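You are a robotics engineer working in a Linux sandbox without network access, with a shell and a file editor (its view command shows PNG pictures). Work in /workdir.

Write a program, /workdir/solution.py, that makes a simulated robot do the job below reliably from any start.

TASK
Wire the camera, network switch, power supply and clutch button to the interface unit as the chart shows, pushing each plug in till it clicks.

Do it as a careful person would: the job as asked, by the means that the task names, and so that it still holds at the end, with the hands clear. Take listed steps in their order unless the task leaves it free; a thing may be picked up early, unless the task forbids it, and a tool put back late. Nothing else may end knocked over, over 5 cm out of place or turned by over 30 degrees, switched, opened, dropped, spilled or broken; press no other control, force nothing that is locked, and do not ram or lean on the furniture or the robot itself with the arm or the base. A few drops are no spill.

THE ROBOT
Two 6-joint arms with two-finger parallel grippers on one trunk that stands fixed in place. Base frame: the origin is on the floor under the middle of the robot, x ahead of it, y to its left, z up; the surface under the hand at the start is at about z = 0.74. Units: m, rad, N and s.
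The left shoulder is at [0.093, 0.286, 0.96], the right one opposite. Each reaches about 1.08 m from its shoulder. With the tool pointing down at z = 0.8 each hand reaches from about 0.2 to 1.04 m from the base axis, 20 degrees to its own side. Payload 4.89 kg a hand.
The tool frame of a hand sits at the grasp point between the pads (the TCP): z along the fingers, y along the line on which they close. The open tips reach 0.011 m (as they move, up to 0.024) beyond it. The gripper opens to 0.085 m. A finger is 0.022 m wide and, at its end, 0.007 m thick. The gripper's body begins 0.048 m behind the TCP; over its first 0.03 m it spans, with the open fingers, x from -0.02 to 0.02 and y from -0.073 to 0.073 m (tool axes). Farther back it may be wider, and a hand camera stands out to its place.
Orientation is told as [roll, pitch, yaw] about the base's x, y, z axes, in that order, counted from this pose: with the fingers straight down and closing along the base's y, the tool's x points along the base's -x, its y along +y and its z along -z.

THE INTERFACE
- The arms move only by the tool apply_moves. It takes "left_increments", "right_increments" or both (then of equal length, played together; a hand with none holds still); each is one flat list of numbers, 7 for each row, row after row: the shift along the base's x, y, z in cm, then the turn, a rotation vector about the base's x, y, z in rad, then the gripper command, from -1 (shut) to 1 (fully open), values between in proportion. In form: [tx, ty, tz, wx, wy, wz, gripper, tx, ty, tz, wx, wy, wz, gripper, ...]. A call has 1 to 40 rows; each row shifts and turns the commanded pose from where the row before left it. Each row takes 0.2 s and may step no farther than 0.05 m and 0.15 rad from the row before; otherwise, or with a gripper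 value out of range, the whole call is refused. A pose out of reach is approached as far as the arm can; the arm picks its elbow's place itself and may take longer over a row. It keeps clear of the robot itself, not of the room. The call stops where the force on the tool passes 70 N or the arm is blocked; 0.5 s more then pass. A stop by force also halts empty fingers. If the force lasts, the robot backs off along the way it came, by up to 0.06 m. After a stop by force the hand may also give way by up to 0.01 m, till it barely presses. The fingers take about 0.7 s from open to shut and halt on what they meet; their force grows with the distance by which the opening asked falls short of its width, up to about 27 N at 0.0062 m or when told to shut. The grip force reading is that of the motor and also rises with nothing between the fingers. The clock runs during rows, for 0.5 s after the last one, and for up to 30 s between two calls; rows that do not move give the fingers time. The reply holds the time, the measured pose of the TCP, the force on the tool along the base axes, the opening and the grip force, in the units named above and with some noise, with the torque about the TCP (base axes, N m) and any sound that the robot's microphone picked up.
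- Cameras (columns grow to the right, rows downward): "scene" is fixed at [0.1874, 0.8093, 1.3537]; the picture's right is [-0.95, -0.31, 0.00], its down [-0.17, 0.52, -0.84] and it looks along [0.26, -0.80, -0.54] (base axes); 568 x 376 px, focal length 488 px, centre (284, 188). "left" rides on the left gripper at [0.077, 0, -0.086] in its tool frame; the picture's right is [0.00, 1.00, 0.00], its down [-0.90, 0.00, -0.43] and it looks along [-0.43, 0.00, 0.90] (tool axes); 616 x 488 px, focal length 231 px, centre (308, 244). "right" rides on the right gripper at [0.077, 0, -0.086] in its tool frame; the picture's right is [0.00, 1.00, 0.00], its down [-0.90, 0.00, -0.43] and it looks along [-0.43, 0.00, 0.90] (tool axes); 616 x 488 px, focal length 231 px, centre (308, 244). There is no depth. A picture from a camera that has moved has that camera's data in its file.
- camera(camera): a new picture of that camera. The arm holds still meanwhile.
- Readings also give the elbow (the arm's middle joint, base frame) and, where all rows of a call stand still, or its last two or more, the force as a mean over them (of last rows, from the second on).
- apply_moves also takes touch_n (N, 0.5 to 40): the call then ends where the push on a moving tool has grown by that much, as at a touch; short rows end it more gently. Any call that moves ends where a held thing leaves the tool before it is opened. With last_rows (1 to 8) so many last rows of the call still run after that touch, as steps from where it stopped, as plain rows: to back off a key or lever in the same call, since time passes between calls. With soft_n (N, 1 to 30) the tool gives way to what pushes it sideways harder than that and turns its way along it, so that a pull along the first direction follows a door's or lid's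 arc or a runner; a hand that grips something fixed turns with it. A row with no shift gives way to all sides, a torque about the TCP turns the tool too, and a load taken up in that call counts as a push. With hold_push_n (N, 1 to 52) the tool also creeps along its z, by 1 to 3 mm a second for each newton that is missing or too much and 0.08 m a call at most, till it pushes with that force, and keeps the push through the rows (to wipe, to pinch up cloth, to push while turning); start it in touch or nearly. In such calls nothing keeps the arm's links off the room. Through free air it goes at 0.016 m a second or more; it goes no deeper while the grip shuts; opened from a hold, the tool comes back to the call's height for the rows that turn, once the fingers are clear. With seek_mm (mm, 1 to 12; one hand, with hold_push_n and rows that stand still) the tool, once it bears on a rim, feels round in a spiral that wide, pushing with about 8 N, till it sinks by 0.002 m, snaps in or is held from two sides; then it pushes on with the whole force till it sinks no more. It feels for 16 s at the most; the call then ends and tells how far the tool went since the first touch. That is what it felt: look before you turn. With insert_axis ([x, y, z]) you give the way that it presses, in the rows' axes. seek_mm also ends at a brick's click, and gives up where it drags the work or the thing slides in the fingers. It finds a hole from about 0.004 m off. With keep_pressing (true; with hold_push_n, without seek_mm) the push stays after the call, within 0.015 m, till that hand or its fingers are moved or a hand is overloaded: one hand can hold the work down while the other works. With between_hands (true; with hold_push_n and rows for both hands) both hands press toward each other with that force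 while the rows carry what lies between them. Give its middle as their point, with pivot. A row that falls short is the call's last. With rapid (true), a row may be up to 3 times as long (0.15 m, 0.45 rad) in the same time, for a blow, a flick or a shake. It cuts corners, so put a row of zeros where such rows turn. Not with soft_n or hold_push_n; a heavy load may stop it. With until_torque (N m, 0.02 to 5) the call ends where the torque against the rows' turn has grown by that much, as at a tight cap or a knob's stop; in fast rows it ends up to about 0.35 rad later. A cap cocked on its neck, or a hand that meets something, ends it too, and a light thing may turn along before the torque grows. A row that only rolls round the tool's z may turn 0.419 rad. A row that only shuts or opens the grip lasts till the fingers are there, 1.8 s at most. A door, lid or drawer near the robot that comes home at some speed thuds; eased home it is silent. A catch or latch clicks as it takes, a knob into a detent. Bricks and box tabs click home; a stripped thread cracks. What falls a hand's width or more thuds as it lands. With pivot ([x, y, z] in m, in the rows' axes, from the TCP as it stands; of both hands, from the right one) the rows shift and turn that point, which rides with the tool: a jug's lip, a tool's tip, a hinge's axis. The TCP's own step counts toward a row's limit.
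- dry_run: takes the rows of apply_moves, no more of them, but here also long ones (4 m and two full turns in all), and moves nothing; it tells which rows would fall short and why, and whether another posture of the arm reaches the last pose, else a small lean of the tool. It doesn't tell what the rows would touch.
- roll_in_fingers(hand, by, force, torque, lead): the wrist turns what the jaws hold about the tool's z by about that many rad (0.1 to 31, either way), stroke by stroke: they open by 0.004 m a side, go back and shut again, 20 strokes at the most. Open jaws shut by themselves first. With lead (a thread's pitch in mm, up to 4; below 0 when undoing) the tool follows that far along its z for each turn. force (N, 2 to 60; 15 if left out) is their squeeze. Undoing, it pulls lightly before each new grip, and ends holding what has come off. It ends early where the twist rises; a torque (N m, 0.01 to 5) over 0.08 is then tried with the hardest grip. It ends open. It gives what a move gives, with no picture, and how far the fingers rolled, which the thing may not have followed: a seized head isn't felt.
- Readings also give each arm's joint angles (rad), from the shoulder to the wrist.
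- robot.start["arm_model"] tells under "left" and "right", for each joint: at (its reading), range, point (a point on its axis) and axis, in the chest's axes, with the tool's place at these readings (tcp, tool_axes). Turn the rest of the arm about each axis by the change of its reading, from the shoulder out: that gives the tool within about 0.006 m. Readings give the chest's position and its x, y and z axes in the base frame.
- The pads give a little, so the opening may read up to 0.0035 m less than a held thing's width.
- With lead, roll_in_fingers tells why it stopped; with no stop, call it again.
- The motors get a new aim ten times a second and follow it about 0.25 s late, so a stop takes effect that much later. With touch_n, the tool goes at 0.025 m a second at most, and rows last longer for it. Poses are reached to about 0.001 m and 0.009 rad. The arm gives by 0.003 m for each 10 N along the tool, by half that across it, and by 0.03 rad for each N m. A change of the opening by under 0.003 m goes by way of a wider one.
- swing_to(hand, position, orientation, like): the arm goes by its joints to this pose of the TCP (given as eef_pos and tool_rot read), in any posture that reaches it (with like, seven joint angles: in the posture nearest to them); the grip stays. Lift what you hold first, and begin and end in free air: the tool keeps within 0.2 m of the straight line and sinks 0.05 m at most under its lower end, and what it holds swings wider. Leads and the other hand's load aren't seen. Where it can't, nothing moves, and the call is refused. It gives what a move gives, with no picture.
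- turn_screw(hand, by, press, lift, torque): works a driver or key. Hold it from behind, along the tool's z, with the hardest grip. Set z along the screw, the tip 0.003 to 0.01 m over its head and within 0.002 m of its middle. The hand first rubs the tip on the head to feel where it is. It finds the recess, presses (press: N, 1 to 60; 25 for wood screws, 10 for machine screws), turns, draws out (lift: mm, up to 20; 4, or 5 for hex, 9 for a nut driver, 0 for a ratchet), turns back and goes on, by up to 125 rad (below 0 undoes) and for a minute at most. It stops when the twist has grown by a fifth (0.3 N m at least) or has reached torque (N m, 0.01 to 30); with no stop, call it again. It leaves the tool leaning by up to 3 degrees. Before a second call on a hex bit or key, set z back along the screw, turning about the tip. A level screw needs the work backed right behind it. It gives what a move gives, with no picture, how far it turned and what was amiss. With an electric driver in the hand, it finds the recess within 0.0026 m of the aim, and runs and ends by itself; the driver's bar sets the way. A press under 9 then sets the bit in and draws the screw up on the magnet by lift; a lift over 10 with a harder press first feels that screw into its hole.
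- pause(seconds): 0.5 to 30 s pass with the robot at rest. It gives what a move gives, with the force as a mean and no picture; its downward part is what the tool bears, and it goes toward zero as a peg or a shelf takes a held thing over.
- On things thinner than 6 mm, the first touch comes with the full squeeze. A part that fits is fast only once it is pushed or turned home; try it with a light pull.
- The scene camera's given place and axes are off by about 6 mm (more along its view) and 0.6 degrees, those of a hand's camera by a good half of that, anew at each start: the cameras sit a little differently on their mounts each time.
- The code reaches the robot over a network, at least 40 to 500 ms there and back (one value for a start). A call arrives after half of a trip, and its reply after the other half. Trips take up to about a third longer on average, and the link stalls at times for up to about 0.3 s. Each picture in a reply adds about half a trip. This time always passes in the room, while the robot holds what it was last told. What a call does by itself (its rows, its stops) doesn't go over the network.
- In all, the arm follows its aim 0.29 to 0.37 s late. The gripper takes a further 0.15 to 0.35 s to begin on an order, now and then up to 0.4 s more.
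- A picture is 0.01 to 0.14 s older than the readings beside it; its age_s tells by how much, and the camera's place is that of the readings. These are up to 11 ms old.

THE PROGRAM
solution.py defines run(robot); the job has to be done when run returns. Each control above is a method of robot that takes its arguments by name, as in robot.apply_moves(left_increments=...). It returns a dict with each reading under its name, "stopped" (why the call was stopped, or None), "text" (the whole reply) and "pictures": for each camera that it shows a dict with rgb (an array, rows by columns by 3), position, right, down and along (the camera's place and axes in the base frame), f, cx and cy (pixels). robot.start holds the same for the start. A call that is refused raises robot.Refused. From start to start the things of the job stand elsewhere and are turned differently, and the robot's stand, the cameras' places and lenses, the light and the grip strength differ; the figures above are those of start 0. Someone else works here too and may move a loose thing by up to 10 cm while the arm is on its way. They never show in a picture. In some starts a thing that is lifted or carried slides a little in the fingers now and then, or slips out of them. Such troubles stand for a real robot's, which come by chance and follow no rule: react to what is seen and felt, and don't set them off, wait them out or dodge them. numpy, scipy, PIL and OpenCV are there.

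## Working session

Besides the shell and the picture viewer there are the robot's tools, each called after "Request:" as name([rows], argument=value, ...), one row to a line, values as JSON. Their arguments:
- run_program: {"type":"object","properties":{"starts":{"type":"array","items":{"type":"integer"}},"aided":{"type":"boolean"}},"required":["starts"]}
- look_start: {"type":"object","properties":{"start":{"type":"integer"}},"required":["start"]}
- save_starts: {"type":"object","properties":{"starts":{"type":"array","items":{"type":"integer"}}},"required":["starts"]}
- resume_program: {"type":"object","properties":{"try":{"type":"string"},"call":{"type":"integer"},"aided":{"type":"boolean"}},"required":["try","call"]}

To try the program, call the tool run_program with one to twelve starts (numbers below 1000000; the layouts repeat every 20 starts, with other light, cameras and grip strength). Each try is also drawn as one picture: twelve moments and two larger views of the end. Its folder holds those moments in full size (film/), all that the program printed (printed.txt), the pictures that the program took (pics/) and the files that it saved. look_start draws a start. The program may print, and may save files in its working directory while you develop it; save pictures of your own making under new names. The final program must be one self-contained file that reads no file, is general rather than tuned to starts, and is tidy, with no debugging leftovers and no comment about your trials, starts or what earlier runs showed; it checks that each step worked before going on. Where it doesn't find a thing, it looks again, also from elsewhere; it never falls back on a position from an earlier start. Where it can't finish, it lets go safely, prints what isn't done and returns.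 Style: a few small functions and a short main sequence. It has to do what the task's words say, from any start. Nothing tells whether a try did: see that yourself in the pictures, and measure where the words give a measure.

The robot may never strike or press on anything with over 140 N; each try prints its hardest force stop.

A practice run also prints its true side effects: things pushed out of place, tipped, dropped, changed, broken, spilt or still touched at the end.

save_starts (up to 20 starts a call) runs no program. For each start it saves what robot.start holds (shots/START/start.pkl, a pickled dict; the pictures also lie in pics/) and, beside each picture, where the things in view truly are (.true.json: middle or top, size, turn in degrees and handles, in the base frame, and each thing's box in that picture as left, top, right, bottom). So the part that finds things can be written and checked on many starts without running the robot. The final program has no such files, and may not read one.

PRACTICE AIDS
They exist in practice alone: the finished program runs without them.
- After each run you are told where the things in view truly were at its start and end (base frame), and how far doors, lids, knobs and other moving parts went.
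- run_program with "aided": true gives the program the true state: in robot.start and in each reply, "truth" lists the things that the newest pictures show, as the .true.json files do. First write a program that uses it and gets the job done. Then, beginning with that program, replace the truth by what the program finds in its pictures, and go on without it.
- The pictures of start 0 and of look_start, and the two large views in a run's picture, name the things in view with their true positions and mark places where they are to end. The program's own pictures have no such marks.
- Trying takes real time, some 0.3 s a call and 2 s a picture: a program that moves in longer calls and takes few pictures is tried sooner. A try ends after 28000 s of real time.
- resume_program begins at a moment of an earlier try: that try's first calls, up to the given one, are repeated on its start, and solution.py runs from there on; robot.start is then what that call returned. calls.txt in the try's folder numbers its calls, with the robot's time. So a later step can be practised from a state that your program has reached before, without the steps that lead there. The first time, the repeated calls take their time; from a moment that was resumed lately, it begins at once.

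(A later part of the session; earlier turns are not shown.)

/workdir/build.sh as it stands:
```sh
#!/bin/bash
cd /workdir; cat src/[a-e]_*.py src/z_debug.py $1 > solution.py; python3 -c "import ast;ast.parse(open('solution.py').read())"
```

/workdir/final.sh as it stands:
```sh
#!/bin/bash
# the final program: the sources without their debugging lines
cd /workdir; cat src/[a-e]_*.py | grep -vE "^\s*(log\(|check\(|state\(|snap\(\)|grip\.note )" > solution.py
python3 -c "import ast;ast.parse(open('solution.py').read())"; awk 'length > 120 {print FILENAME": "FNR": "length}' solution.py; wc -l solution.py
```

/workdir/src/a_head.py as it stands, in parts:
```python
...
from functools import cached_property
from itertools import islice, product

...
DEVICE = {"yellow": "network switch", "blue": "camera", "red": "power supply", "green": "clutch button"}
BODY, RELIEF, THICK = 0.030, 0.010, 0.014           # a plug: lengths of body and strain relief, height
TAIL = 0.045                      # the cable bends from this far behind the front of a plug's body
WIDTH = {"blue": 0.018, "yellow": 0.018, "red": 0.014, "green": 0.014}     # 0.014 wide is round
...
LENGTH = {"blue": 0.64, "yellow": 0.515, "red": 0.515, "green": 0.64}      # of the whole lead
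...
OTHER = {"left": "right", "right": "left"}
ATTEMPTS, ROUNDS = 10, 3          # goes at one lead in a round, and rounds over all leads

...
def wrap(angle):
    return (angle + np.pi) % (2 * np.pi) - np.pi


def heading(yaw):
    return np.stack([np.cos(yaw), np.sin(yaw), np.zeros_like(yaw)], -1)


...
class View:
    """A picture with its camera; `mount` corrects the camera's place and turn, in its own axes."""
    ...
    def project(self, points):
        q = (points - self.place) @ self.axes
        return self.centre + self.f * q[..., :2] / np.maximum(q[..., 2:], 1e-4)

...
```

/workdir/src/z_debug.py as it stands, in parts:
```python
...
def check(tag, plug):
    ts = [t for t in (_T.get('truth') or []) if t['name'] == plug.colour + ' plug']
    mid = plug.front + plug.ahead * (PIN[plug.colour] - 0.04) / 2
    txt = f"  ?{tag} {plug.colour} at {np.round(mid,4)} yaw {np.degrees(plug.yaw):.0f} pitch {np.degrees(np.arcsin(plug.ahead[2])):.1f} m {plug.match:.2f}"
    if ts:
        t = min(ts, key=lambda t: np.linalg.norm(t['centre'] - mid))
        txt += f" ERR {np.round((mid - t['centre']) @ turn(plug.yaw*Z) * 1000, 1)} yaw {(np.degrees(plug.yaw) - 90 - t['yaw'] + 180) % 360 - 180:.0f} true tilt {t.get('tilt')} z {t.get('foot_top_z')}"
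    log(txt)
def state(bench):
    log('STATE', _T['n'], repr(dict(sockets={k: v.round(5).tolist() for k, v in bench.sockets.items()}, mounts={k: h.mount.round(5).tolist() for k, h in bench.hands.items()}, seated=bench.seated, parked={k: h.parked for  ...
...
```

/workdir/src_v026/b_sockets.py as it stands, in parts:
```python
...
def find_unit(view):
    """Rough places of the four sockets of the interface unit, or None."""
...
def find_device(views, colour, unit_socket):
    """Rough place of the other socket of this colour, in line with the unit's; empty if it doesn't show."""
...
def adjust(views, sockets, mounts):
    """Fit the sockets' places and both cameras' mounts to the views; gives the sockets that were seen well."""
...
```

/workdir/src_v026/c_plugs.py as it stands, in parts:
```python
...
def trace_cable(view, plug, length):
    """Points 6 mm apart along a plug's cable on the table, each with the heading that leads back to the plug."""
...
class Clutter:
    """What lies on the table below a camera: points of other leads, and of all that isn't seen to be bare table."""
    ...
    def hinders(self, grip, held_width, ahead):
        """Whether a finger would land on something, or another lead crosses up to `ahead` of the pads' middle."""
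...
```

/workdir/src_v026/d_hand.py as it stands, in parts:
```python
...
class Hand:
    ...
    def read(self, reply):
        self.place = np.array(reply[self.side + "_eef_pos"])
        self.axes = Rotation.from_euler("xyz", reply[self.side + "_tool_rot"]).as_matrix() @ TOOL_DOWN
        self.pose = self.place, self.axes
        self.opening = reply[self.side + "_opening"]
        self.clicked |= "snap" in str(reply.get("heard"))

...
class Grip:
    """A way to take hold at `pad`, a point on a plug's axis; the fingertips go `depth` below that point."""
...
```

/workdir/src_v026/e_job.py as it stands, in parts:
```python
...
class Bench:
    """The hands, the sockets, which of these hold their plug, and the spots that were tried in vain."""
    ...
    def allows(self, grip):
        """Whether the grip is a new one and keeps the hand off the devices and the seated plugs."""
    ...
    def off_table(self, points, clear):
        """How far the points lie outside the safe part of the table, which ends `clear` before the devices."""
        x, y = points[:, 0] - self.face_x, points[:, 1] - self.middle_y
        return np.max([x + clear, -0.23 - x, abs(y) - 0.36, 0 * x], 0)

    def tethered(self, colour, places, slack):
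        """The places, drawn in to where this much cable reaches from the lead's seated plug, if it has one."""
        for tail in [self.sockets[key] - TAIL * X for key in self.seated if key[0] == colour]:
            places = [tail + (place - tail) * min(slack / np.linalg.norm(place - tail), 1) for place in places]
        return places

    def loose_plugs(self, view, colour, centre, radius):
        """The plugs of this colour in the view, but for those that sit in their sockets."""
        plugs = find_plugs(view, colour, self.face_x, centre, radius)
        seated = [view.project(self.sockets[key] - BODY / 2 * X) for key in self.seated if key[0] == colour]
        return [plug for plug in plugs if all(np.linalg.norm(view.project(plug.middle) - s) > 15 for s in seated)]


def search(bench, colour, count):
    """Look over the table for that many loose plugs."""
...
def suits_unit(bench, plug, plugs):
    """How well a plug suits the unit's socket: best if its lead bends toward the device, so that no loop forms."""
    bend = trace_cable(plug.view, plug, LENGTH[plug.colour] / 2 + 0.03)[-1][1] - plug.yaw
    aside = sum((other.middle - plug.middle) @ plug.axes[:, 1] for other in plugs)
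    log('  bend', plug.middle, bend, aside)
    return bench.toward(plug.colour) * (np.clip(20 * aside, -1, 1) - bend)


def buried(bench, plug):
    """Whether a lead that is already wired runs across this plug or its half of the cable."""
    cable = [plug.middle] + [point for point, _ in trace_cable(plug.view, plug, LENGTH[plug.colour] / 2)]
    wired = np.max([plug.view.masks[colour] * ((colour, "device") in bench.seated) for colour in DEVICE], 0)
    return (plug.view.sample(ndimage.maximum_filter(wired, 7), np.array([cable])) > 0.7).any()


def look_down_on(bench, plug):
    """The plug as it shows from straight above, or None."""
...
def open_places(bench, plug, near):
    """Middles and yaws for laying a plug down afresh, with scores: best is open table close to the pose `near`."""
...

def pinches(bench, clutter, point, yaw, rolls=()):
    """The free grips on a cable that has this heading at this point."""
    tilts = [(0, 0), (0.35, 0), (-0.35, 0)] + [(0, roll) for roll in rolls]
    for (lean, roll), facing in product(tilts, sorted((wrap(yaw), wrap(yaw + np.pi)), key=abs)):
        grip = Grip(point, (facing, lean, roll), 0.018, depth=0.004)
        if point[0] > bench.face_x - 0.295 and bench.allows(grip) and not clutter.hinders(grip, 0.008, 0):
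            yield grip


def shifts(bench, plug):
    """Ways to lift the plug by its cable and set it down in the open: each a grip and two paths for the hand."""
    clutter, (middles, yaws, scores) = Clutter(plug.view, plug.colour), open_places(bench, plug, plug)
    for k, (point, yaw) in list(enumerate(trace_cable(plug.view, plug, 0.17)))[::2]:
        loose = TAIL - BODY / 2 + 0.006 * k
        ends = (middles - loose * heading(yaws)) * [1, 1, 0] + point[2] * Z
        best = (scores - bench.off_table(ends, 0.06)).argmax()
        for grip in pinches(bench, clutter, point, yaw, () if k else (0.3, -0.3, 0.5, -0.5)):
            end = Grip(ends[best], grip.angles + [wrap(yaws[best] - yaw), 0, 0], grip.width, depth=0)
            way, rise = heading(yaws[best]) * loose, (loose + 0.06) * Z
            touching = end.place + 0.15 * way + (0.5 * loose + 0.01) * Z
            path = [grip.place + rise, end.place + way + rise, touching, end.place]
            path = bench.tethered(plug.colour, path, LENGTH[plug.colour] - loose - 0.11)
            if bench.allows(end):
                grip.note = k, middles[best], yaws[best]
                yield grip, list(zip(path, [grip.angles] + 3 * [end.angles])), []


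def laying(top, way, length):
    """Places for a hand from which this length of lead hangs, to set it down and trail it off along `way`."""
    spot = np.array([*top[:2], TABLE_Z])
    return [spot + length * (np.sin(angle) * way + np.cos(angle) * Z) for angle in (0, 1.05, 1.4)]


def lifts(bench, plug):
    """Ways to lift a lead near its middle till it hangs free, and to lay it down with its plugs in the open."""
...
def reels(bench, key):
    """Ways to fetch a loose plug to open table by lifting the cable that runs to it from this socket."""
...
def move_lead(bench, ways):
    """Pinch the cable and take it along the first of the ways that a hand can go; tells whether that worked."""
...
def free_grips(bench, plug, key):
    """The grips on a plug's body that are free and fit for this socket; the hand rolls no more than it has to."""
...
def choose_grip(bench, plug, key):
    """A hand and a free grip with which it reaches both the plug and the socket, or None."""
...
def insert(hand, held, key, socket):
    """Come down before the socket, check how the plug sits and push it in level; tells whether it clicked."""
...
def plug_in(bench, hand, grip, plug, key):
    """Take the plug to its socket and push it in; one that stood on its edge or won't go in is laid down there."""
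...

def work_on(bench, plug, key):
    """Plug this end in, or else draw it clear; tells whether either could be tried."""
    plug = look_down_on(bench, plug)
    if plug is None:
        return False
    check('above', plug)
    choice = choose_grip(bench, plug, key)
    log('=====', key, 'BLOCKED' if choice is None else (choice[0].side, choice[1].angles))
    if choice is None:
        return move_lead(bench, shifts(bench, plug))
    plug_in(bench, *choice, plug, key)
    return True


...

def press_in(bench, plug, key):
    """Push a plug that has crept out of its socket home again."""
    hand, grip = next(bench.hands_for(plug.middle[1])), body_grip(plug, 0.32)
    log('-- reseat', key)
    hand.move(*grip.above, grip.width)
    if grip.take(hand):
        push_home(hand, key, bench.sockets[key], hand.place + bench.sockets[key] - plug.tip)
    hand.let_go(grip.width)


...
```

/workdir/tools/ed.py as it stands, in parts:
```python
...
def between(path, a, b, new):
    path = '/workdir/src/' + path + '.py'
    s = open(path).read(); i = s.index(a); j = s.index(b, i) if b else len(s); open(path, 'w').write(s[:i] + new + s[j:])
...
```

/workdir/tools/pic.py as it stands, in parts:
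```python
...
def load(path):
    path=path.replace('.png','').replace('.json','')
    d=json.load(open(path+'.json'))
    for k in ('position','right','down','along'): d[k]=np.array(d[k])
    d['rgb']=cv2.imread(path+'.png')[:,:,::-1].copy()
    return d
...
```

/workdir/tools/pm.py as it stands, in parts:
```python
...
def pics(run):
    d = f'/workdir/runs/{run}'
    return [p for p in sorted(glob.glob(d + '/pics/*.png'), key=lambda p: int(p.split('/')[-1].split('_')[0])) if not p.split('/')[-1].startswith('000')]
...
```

View /workdir/v/a.png

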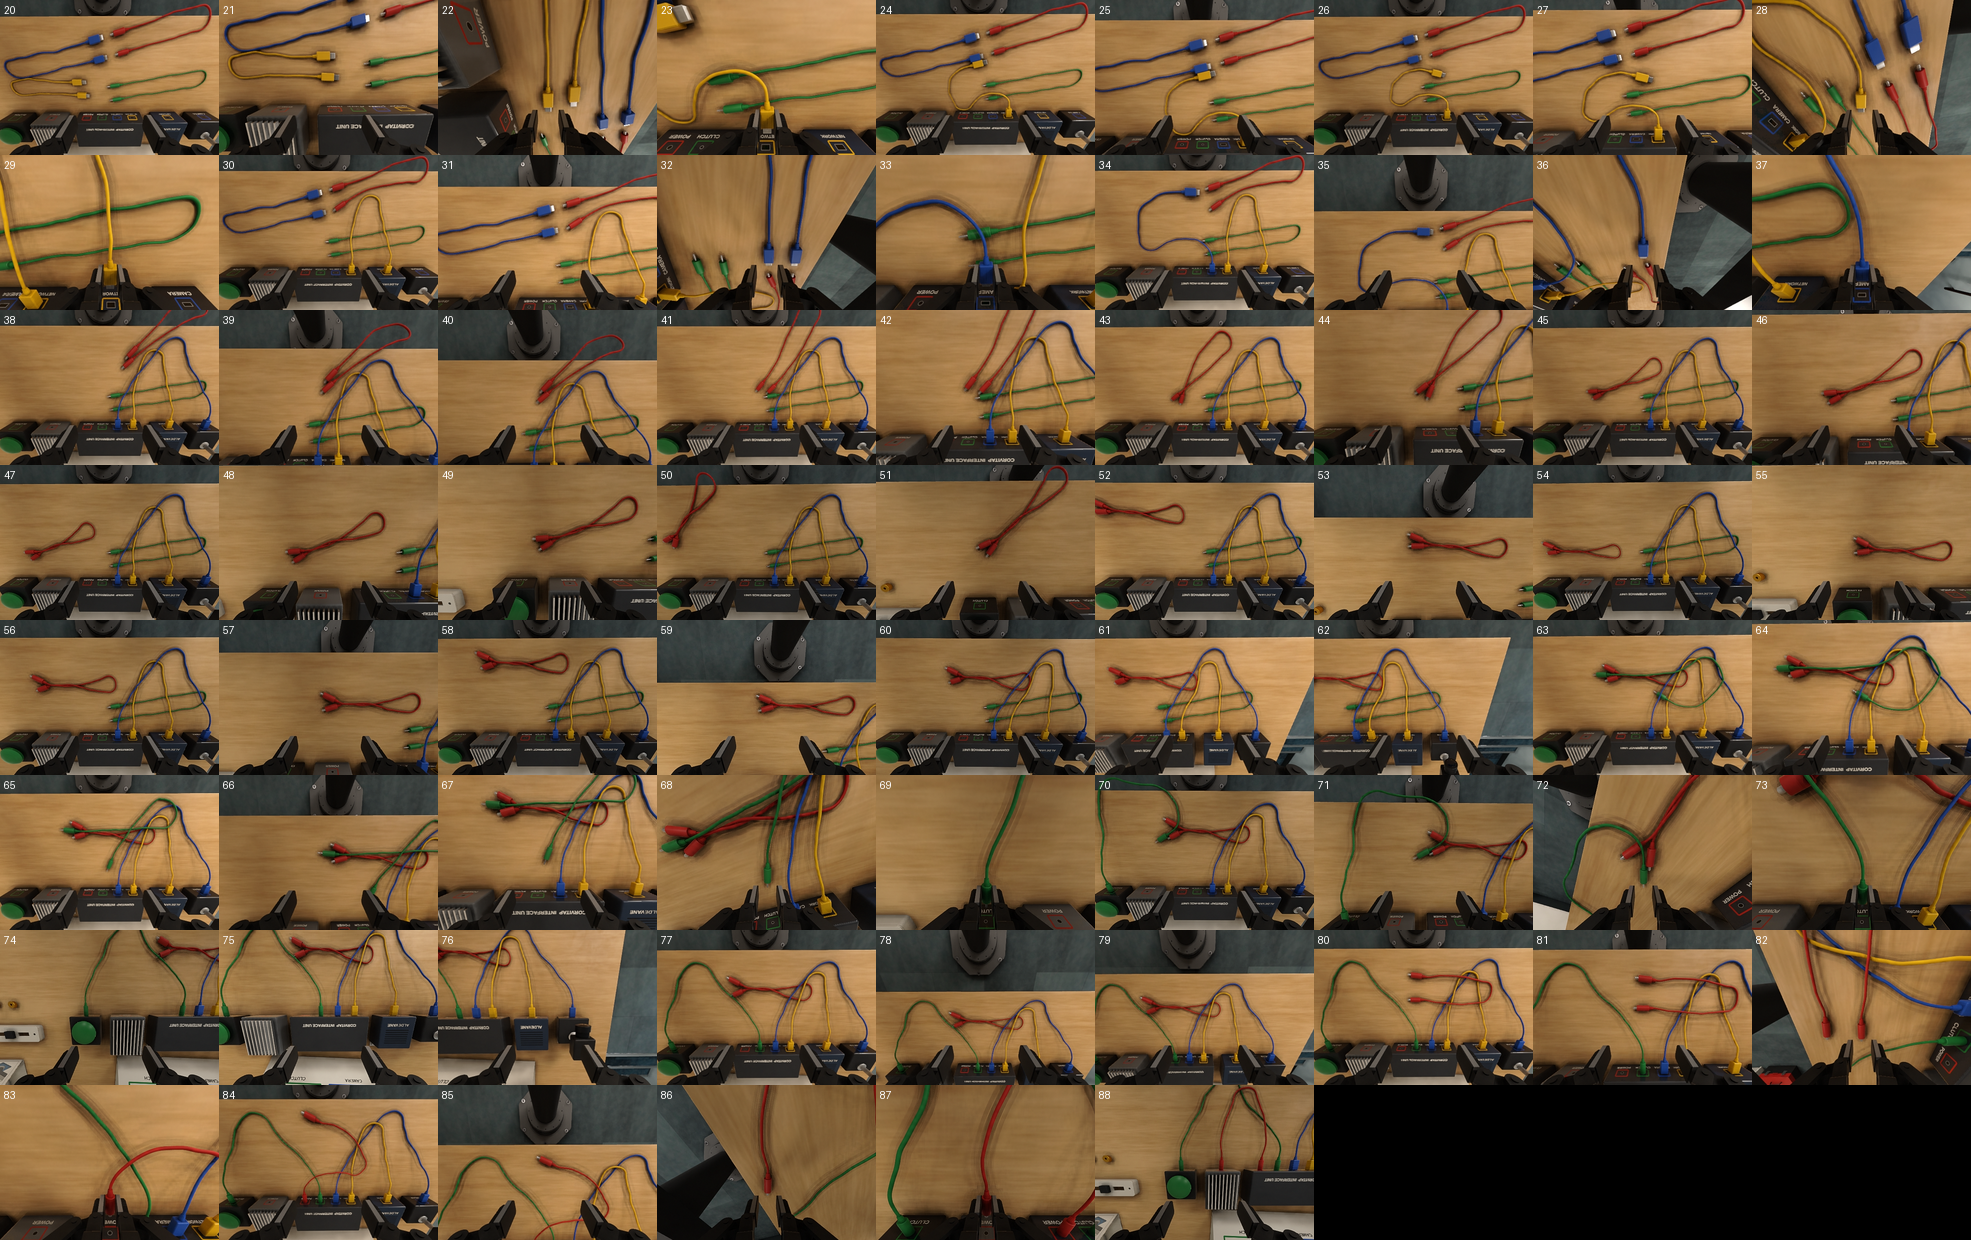

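```bash
cd /workdir && cat tools/pm.py | head -30; cat tools/dbg.py | head -60; cat tools/t_shift.py | head -50
```

```text
"""python3 tools/pm.py runprefix cols scale n1 n2 ...  -> v/a.png  (n = PIC number in log)"""
import sys, glob
sys.path.insert(0, '/workdir/tools')
from PIL import Image, ImageDraw
def pics(run):
    d = f'/workdir/runs/{run}'
    return [p for p in sorted(glob.glob(d + '/pics/*.png'), key=lambda p: int(p.split('/')[-1].split('_')[0])) if not p.split('/')[-1].startswith('000')]
if __name__ == '__main__':
    run, cols, scale = sys.argv[1], int(sys.argv[2]), float(sys.argv[3])
    P = pics(run); ims = []
    for a in sys.argv[4:]:
        crop = a.endswith('c'); n = int(a.rstrip('c'))
        im = Image.open(P[n - 1 if n > 0 else n]).convert('RGB')
        if crop: im = im.crop((154, 170, 462, 414))
        im = im.resize((int(616 * scale), int(488 * scale)), Image.LANCZOS)
        ImageDraw.Draw(im).text((4, 4), a, fill=(255, 255, 255)); ims.append(im)
    w, h = ims[0].size
    out = Image.new('RGB', (w * min(cols, len(ims)), h * ((len(ims) + cols - 1) // cols)))
    for k, im in enumerate(ims): out.paste(im, (w * (k % cols), h * (k // cols)))
    out.save('/workdir/v/a.png')
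import sys, re
sys.path.insert(0, '/workdir')
exec(''.join(open(f'/workdir/src/{n}.py').read() for n in ('a_head', 'b_sockets', 'c_plugs', 'd_hand', 'e_job')))
from tools.pic import load
from tools.pm import pics
np.set_printoptions(precision=3, suppress=True, linewidth=200)
def log(*a): print(*a)
def state_at(run, n):
    st=None; side={}; pic=0
    for l in open(f'/workdir/runs/{run}/log.txt'):
        m = re.search(r'PIC(\d+) (\w+)', l)
        if m: pic = int(m.group(1)); side[pic] = m.group(2)
        if l.startswith('STATE') and pic < n: st = eval(l.split(' ', 2)[2])
    bench = Bench({}, {k: np.array(v) for k, v in st['sockets'].items()}); bench.seated = set(st['seated'])
    P = pics(run)
    return bench, lambda k: View(load(P[k - 1]), np.array(st['mounts'][side[k]]))
"""python3 tools/t_shift.py RUN start:pic ... : draws the first shift for the 'above' picture pic"""
import sys, re
sys.path.insert(0, '/workdir')
exec(''.join(open(f'/workdir/src/{n}.py').read() for n in ('a_head', 'b_sockets', 'c_plugs', 'd_hand', 'e_job')))
from tools.pic import load
from tools.pm import pics
import time
np.set_printoptions(precision=3, suppress=True, linewidth=200)
def log(*a): pass
run = sys.argv[1]; ims = []
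for a in sys.argv[2:]:
    s, n = a.split(':'); n = int(n); P = pics(f'{run}_start{s}'); st = None; pic = 0; side = {}
    for l in open(f'/workdir/runs/{run}_start{s}/log.txt'):
        m = re.search(r'PIC(\d+) (\w+)', l)
        if m: pic = int(m.group(1)); side[pic] = m.group(2)
        if l.startswith('STATE'): st = eval(l.split(' ', 2)[2]); first = pic + 1
        if pic == n and '?above' in l:
            colour = l.split()[1]; at = np.array(l.split('[')[1].split(']')[0].split(), float); break
    bench = Bench({}, {k: np.array(v) for k, v in st['sockets'].items()}); bench.seated = set(st['seated'])
    V = lambda k: View(load(P[k - 1]), np.array(st['mounts'][side[k]]))
    bench.overview = ov = V(first); view = V(n)
    plug = min(bench.loose_plugs(view, colour, at, 0.05), key=lambda p: np.linalg.norm(p.middle - at))
    t = time.time(); ways = list(islice(shifts(bench, plug), 40)); clutter = Clutter(view, colour)
    g = [(int(bench.allows(g)), int(clutter.hinders(g, WIDTH[colour], PAD_BACK + .002))) for l in (.1, .32, .45) for g in [body_grip(plug, l)]]
    print(a, g, len(ways), round(time.time() - t, 1), (ways[0][0].note, ways[0][0].angles, ways[0][1][-1][1]) if ways else None)
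    im = ov.rgb.astype(np.uint8).copy(); im = cv2.resize(im, None, fx=2, fy=2)
    px = lambda p: tuple(int(v) for v in ov.project(p) * 2)
    if ways:
        grip = ways[0][0]; k, m, yaw = grip.note
        cv2.circle(im, px(grip.pad), 6, (255, 255, 255), 2)
        cv2.arrowedLine(im, px(m - (0.03 + .006 * k) * heading(yaw)), px(m + 0.028 * heading(yaw)), (255, 0, 255), 2)
    cv2.putText(im, a, (210, 90), 0, 0.8, (255, 255, 255), 2)
    ims.append(cv2.resize(im[50:620, 200:1032], None, fx=0.56, fy=0.56, interpolation=cv2.INTER_AREA))
while len(ims) % 4: ims.append(ims[0] * 0)
cv2.imwrite('/workdir/v/a.png', np.vstack([np.hstack(ims[i:i + 4]) for i in range(0, len(ims), 4)])[..., ::-1])
```

```bash
cd /workdir && cat > /tmp/e3.py <<'EOF'
from tools.ed import *
sub(A, 'from itertools import islice, product', 'from itertools import chain, islice, product')
sub(J, '''def pinches(bench, clutter, point, yaw, rolls=()):
    """The free grips on a cable that has this heading at this point."""
''', '''def pinches(bench, clutter, point, yaw, rolls=(), bundle=0.008):
    """The free grips on a cable that has this heading at this point, with all of its lead that is within `bundle`."""
''')
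sub(J, '''        grip = Grip(point, (facing, lean, roll), 0.018, depth=0.004)
        if point[0] > bench.face_x - 0.295 and bench.allows(grip) and not clutter.hinders(grip, 0.008, 0):
''', '''        grip = Grip(point, (facing, lean, roll), bundle + 0.01, depth=0.004)
        if point[0] > bench.face_x - 0.295 and bench.allows(grip) and not clutter.hinders(grip, bundle, 0):
''')
sub(J, '''    for k, (point, yaw) in list(enumerate(trace_cable(plug.view, plug, 0.17)))[::2]:
''', '''    cable = list(enumerate(trace_cable(plug.view, plug, 0.17)))[::2]
    for bundle, (k, (point, yaw)) in product((0.008, 0.026), cable):
''')
sub(J, '''() if k else (0.3, -0.3, 0.5, -0.5)):''', '''() if k else (0.3, -0.3, 0.5, -0.5), bundle):''')
between(J, 'def work_on', 'def press_in', '''def work_on(bench, plug, key, tangled):
    """Plug this end in, or else draw it clear, a tangled lead as a whole; tells whether either could be tried."""
    plug = look_down_on(bench, plug)
    if plug is None:
        return False
    check('above', plug)
    choice = choose_grip(bench, plug, key)
    log('=====', key, 'BLOCKED' if choice is None else (choice[0].side, choice[1].angles))
    if choice is None:
        return move_lead(bench, chain(lifts(bench, plug) if tangled else (), shifts(bench, plug)))
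    plug_in(bench, *choice, plug, key)
    return True


def wire(bench, colour):
    """Plug in both ends of a lead, after lifting it out from under the wired ones; gives up where nothing avails."""
    lifted, idle = False, 0
    for attempt in range(ATTEMPTS):
        keys = [(colour, end) for end in ("unit", "device") if (colour, end) not in bench.seated]
        if not keys or idle == 3:
            return
        state(bench)
        found = search(bench, colour, len(keys))
        plugs = sorted(found, key=lambda plug: -suits_unit(bench, plug, found))
        log('===== found', colour, len(plugs), 'of', len(keys))
        if len(keys) == 2 and not lifted and any(buried(bench, plug) for plug in plugs):
            lifted = any(move_lead(bench, lifts(bench, plug)) for plug in plugs)
            if lifted:
                continue
        tangled = len(keys) == 2 and attempt % 3 == 2
        if not any(work_on(bench, plug, key, tangled) for plug, key in zip(plugs, keys)):
            seated = [key for key in bench.seated if key[0] == colour]
            ways = [reels(bench, key) for key in seated] or [lifts(bench, plug) for plug in plugs]
            idle += not any(move_lead(bench, way) for way in ways)


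''')
sub(A, 'ATTEMPTS, ROUNDS = 10, 3 ', 'ATTEMPTS, ROUNDS = 10, 4 ')
EOF
PYTHONPATH=. python3 /tmp/e3.py
cat > tools/off.py <<'EOF'
"""offline state of a run without a log: calibrates on its first pictures"""
import sys, pickle, os
sys.path.insert(0, '/workdir')
exec(''.join(open(f'/workdir/src/{n}.py').read() for n in ('a_head', 'b_sockets', 'c_plugs', 'd_hand', 'e_job')))
from tools.pic import load
from tools.pm import pics
np.set_printoptions(precision=3, suppress=True, linewidth=200)
def log(*a): pass
def offline(run):
    P = pics(run); side = lambda k: 'left' if 'left' in P[k - 1].split('/')[-1] else 'right'
    cache = f'/tmp/cal_{run}.pkl'
    if os.path.exists(cache): sockets, mounts = pickle.load(open(cache, 'rb'))
    else:
        sockets = find_unit(View(load(P[0]), np.zeros(6))); middle = np.mean(list(sockets.values()), 0)
        mounts = {s: np.zeros(6) for s in OTHER}; views = [(side(k), View(load(P[k - 1]), np.zeros(6))) for k in range(2, 20)]
        beside = [v for _, v in views if abs(v.place[1] - middle[1]) > 0.15]
        for _ in range(4):
            known = adjust(views, sockets, mounts)
            for colour in DEVICE:
                if (colour, "device") not in known: sockets.update(find_device(beside, colour, sockets[colour, "unit"]))
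        pickle.dump((sockets, mounts), open(cache, 'wb'))
    return Bench({}, sockets), lambda k: View(load(P[k - 1]), mounts[side(k)])
EOF
cat > /tmp/t1.py <<'EOF'
exec(open('/workdir/tools/off.py').read())
bench, V = offline('026_start111')
bench.seated = {('yellow','unit'),('yellow','device')}
for ov, n in ((28,33),(28,34),(39,44),(39,45)):
    bench.overview = V(ov); view = V(n)
    found = bench.loose_plugs(bench.overview, 'blue', bench.overview.place, 0.4)
    print(ov, [(p.middle, round(p.yaw,2), round(p.match,2)) for p in found])
    for plug in bench.loose_plugs(view, 'blue', found[0].middle, 0.06):
        ways = list(islice(shifts(bench, plug), 40))
        print('  ', n, plug.middle, round(plug.yaw,2), round(plug.match,2), 'grips', len(free_grips(bench, plug, ('blue','unit'))), len(trace_cable(view, plug, .17)), 'ways', len(ways), [(w[0].width, w[0].note) for w in ways[:1]])
EOF
python3 /tmp/t1.py
```

```text
28 [(array([ 0.408, -0.065,  0.747]), np.float64(-1.97), np.float64(0.84)), (array([ 0.414, -0.033,  0.747]), np.float64(1.24), np.float64(0.74)), (array([0.489, 0.044, 0.747]), np.float64(0.33), np.float64(0.62))]
   33 [ 0.409 -0.065  0.747] -2.02 0.8 grips 0 28 ways 0 []
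   33 [ 0.415 -0.032  0.747] -2.44 0.7 grips 0 25 ways 0 []
28 [(array([ 0.408, -0.065,  0.747]), np.float64(-1.97), np.float64(0.84)), (array([ 0.414, -0.033,  0.747]), np.float64(1.24), np.float64(0.74)), (array([0.489, 0.044, 0.747]), np.float64(0.33), np.float64(0.62))]
   34 [ 0.409 -0.065  0.747] -2.02 0.81 grips 0 25 ways 0 []
   34 [ 0.413 -0.033  0.747] -2.06 0.69 grips 0 21 ways 0 []
39 [(array([ 0.408, -0.065,  0.747]), np.float64(-1.98), np.float64(0.84)), (array([ 0.414, -0.034,  0.747]), np.float64(1.26), np.float64(0.74)), (array([0.488, 0.043, 0.747]), np.float64(0.34), np.float64(0.61))]
   44 [ 0.409 -0.065  0.747] -2.03 0.77 grips 0 28 ways 0 []
   44 [ 0.416 -0.03   0.747] -2.44 0.7 grips 0 23 ways 0 []
39 [(array([ 0.408, -0.065,  0.747]), np.float64(-1.98), np.float64(0.84)), (array([ 0.414, -0.034,  0.747]), np.float64(1.26), np.float64(0.74)), (array([0.488, 0.043, 0.747]), np.float64(0.34), np.float64(0.61))]
   45 [ 0.409 -0.065  0.747] -2.03 0.79 grips 0 24 ways 0 []
   45 [ 0.414 -0.034  0.747] -2.45 0.67 grips 0 19 ways 0 []
```

```bash
cd /workdir && cat > /tmp/t2.py <<'EOF'
exec(open('/workdir/tools/off.py').read())
bench, V = offline('026_start111')
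bench.seated = {('yellow','unit'),('yellow','device')}
bench.overview = V(28); view = V(33)
im = cv2.resize(view.rgb.astype(np.uint8), None, fx=4, fy=4, interpolation=cv2.INTER_CUBIC)
px = lambda p: tuple(int(v) for v in (view.project(p)+.5) * 4)
clutter = Clutter(view, 'blue')
im2 = im.copy()
for p in clutter.things: cv2.circle(im2, px(p), 1, (255,255,255), -1)
for p in clutter.foreign: cv2.circle(im2, px(p), 1, (0,0,0), -1)
for plug in bench.loose_plugs(view, 'blue', np.array([.41,-.05,.747]), 0.06):
    for k, (point, yaw) in list(enumerate(trace_cable(view, plug, 0.17)))[::2]:
        cv2.line(im, px(point), px(point + .005*heading(yaw)), (255,0,255), 2)
        out=[]
        for bundle in (.008,.018,.026):
            g = Grip(point, (wrap(yaw+np.pi),0,0), bundle+.01, depth=.004)
            out.append((int(bench.allows(g)), int(clutter.hinders(g, bundle, 0))))
        print(k, point, round(yaw,2), out)
cv2.imwrite('v/a.png', np.hstack([im[600:1400,1000:1900], im2[600:1400,1000:1900]])[..., ::-1])
EOF
python3 /tmp/t2.py
```

```text
0 [ 0.422 -0.037  0.743] -2.02 [(1, 1), (1, 1), (1, 1)]
2 [ 0.427 -0.027  0.743] -2.02 [(1, 1), (1, 1), (1, 1)]
4 [ 0.433 -0.016  0.743] -2.07 [(1, 1), (1, 1), (1, 1)]
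6 [ 0.439 -0.006  0.743] -2.12 [(1, 1), (1, 1), (1, 1)]
8 [0.446 0.004 0.743] -2.17 [(1, 1), (1, 1), (1, 1)]
10 [0.452 0.014 0.743] -2.17 [(1, 1), (1, 1), (1, 1)]
12 [0.46  0.024 0.743] -2.22 [(1, 1), (1, 1), (1, 1)]
14 [0.467 0.034 0.743] -2.22 [(1, 1), (1, 1), (1, 1)]
16 [0.474 0.043 0.743] -2.22 [(1, 1), (1, 1), (1, 1)]
18 [0.484 0.05  0.743] -2.57 [(1, 1), (1, 1), (1, 1)]
20 [0.494 0.056 0.743] -2.62 [(1, 1), (1, 1), (1, 1)]
22 [0.505 0.062 0.743] -2.62 [(1, 1), (1, 1), (1, 1)]
24 [0.515 0.068 0.743] -2.67 [(1, 1), (1, 1), (1, 1)]
26 [0.526 0.072 0.743] -2.82 [(1, 1), (1, 1), (1, 1)]
0 [ 0.439 -0.012  0.743] -2.44 [(1, 1), (1, 1), (1, 1)]
2 [ 0.445 -0.001  0.743] -2.09 [(1, 1), (1, 1), (1, 1)]
4 [0.451 0.009 0.743] -2.09 [(1, 1), (1, 1), (1, 1)]
6 [0.457 0.02  0.743] -2.09 [(1, 1), (1, 1), (1, 1)]
8 [0.464 0.029 0.743] -2.19 [(1, 1), (1, 1), (1, 1)]
10 [0.471 0.039 0.743] -2.19 [(1, 1), (1, 1), (1, 1)]
12 [0.479 0.047 0.743] -2.49 [(1, 1), (1, 1), (1, 1)]
14 [0.49  0.053 0.743] -2.64 [(1, 1), (1, 1), (1, 1)]
16 [0.5   0.059 0.743] -2.64 [(1, 1), (1, 1), (1, 1)]
18 [0.511 0.065 0.743] -2.64 [(1, 1), (1, 1), (1, 1)]
20 [0.522 0.07  0.743] -2.69 [(1, 1), (1, 1), (1, 1)]
22 [0.533 0.074 0.743] -2.84 [(1, 1), (1, 1), (1, 1)]
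24 [0.544 0.078 0.743] -2.79 [(1, 1), (1, 1), (1, 1)]
```

View /workdir/v/a.png

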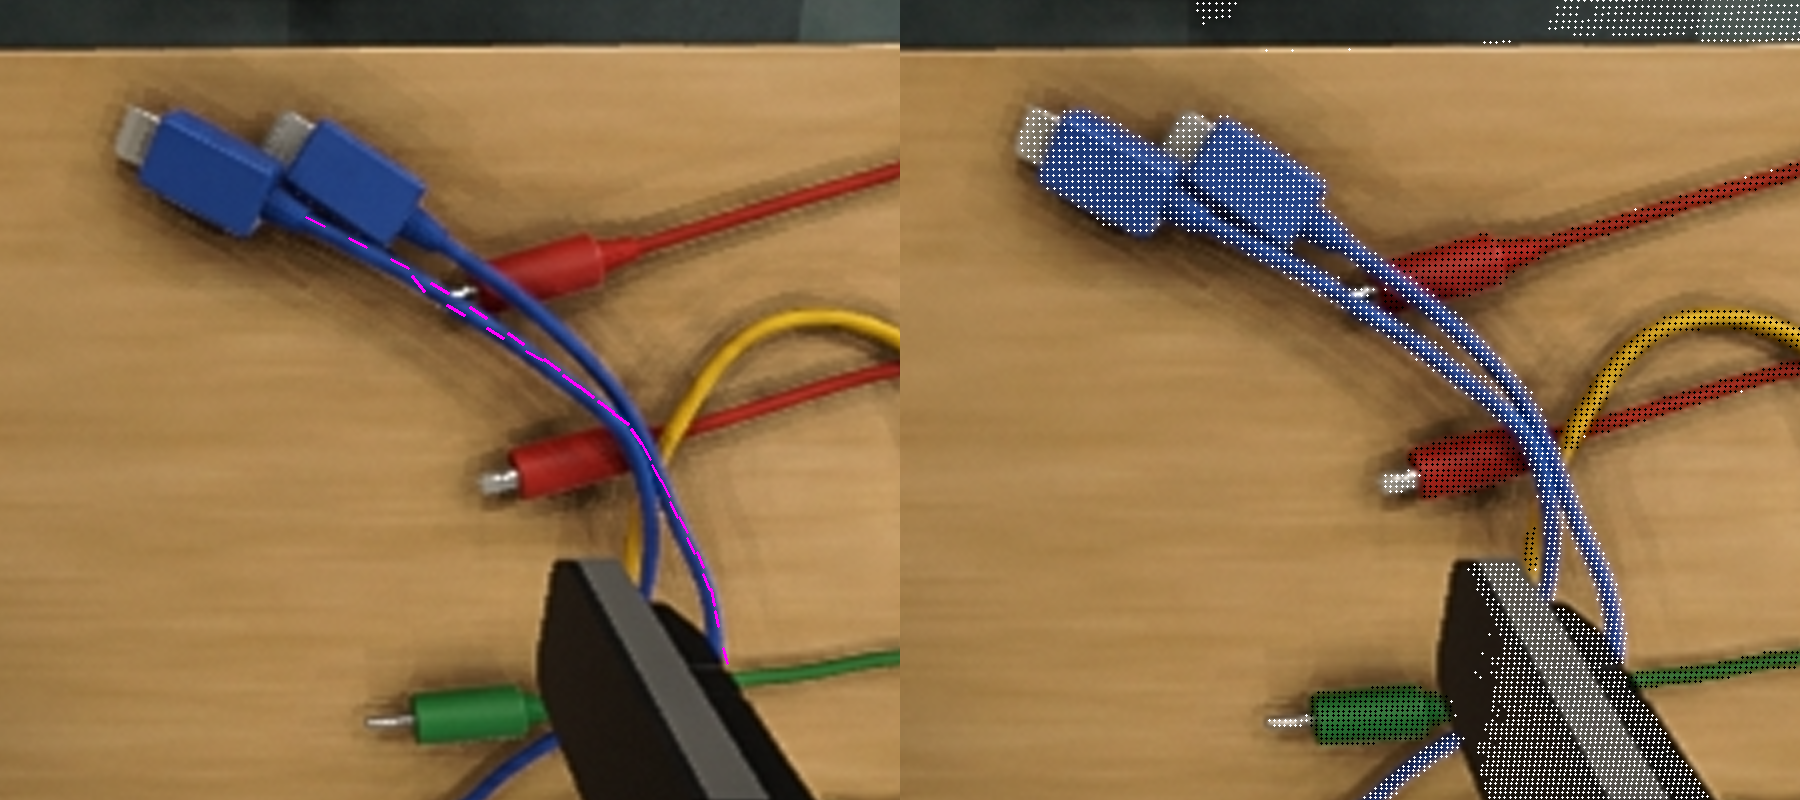

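```bash
cd /workdir && cat > /tmp/e4.py <<'EOF'
from tools.ed import *
between(J, 'def pinches', 'def laying', '''def pinches(bench, clutter, point, yaw, thick=0.008, rolls=()):
    """The free grips on a lead that has this heading at this point, and is no thicker there than `thick`."""
    tilts = [(0, 0), (0.35, 0), (-0.35, 0)] + [(0, roll) for roll in rolls]
    for (lean, roll), facing in product(tilts, sorted((wrap(yaw), wrap(yaw + np.pi)), key=abs)):
        grip = Grip(point, (facing, lean, roll), thick + 0.01, depth=0.004)
        if point[0] > bench.face_x - 0.295 and bench.allows(grip) and not clutter.hinders(grip, thick, 0):
            yield grip


def holds(bench, plug):
    """Free grips on a plug's cable and then on its nose, each with how far behind the plug's middle it is."""
    clutter = Clutter(plug.view, plug.colour)
    for k, (point, yaw) in list(enumerate(trace_cable(plug.view, plug, 0.17)))[::2]:
        for grip in pinches(bench, clutter, point, yaw, rolls=() if k else (0.3, -0.3, 0.5, -0.5)):
            yield grip, yaw, TAIL - BODY / 2 + 0.006 * k
    for grip in pinches(bench, clutter, plug.middle + 0.012 * plug.ahead, plug.yaw, WIDTH[plug.colour]):
        yield grip, plug.yaw, -0.012


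def shifts(bench, plug):
    """Ways to lift the plug and set it down in the open: each a grip and two paths for the hand."""
    middles, yaws, scores = open_places(bench, plug, plug)
    for grip, yaw, loose in holds(bench, plug):
        ends = (middles - loose * heading(yaws)) * [1, 1, 0] + grip.pad[2] * Z
        best = (scores - bench.off_table(ends, 0.06)).argmax()
        end = Grip(ends[best], grip.angles + [wrap(yaws[best] - yaw), 0, 0], grip.width, depth=0)
        way, rise = heading(yaws[best]) * loose, (loose + 0.06) * Z
        touching = end.place + 0.15 * way + (0.5 * loose + 0.01) * Z
        path = [grip.place + rise, end.place + way + rise, touching, end.place]
        path = bench.tethered(plug.colour, path, LENGTH[plug.colour] - loose - 0.11)
        if bench.allows(end):
            grip.note = loose, middles[best], yaws[best]
            yield grip, list(zip(path, [grip.angles] + 3 * [end.angles])), []


''')
sub(J, '''"""Free grips on a plug's cable and then on its nose, each with how far behind the plug's middle it is."""''',
 '''"""Free grips on a plug's cable, then on its nose, with the heading there and the length from the plug's middle."""''')
EOF
PYTHONPATH=. python3 /tmp/e4.py; python3 /tmp/t1.py; ./final.sh
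```

```text
28 [(array([ 0.408, -0.065,  0.747]), np.float64(-1.97), np.float64(0.84)), (array([ 0.414, -0.033,  0.747]), np.float64(1.24), np.float64(0.74)), (array([0.489, 0.044, 0.747]), np.float64(0.33), np.float64(0.62))]
   33 [ 0.409 -0.065  0.747] -2.02 0.8 grips 0 28 ways 6 [(0.027999999999999997, (-0.012, array([ 0.445, -0.11 ,  0.747]), np.float64(-1.6)))]
   33 [ 0.415 -0.032  0.747] -2.44 0.7 grips 0 25 ways 0 []
28 [(array([ 0.408, -0.065,  0.747]), np.float64(-1.97), np.float64(0.84)), (array([ 0.414, -0.033,  0.747]), np.float64(1.24), np.float64(0.74)), (array([0.489, 0.044, 0.747]), np.float64(0.33), np.float64(0.62))]
   34 [ 0.409 -0.065  0.747] -2.02 0.81 grips 0 25 ways 6 [(0.027999999999999997, (-0.012, array([ 0.445, -0.11 ,  0.747]), np.float64(-1.6)))]
   34 [ 0.413 -0.033  0.747] -2.06 0.69 grips 0 21 ways 0 []
39 [(array([ 0.408, -0.065,  0.747]), np.float64(-1.98), np.float64(0.84)), (array([ 0.414, -0.034,  0.747]), np.float64(1.26), np.float64(0.74)), (array([0.488, 0.043, 0.747]), np.float64(0.34), np.float64(0.61))]
   44 [ 0.409 -0.065  0.747] -2.03 0.77 grips 0 28 ways 6 [(0.027999999999999997, (-0.012, array([ 0.445, -0.11 ,  0.747]), np.float64(-1.6)))]
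   44 [ 0.416 -0.03   0.747] -2.44 0.7 grips 0 23 ways 0 []
39 [(array([ 0.408, -0.065,  0.747]), np.float64(-1.98), np.float64(0.84)), (array([ 0.414, -0.034,  0.747]), np.float64(1.26), np.float64(0.74)), (array([0.488, 0.043, 0.747]), np.float64(0.34), np.float64(0.61))]
   45 [ 0.409 -0.065  0.747] -2.03 0.79 grips 0 24 ways 6 [(0.027999999999999997, (-0.012, array([ 0.445, -0.11 ,  0.747]), np.float64(-1.6)))]
   45 [ 0.414 -0.034  0.747] -2.45 0.67 grips 0 19 ways 0 []
1056 solution.py
```

```bash
cd /workdir && cat > exp/stress2.py <<'EOF'


# ==== STRESS: force lifts and nose shifts
_holds, _work_on, _choose = holds, work_on, choose_grip
_S = {'done': set(), 'force': False}
def holds(bench, plug):
    hs = list(_holds(bench, plug))
    return sorted(hs, key=lambda h: h[2] > 0) if _S['force'] else hs
def choose_grip(bench, plug, key):
    return None if _S['force'] else _choose(bench, plug, key)
def work_on(bench, plug, key, tangled):
    colour = key[0]; both = not any(k[0] == colour for k in bench.seated)
    if both and colour in ('yellow', 'blue') and (colour, 'lift') not in _S['done']:
        _S['done'].add((colour, 'lift')); _S['force'] = tangled = True
    elif (colour, both) not in _S['done'] and (colour, both) in (('yellow', False), ('blue', True), ('red', True), ('green', False)):
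        _S['done'].add((colour, both)); _S['force'] = True
    try:
        return _work_on(bench, plug, key, tangled)
    finally:
        _S['force'] = False
EOF
./build.sh exp/stress2.py
```

```text
(no output)
```

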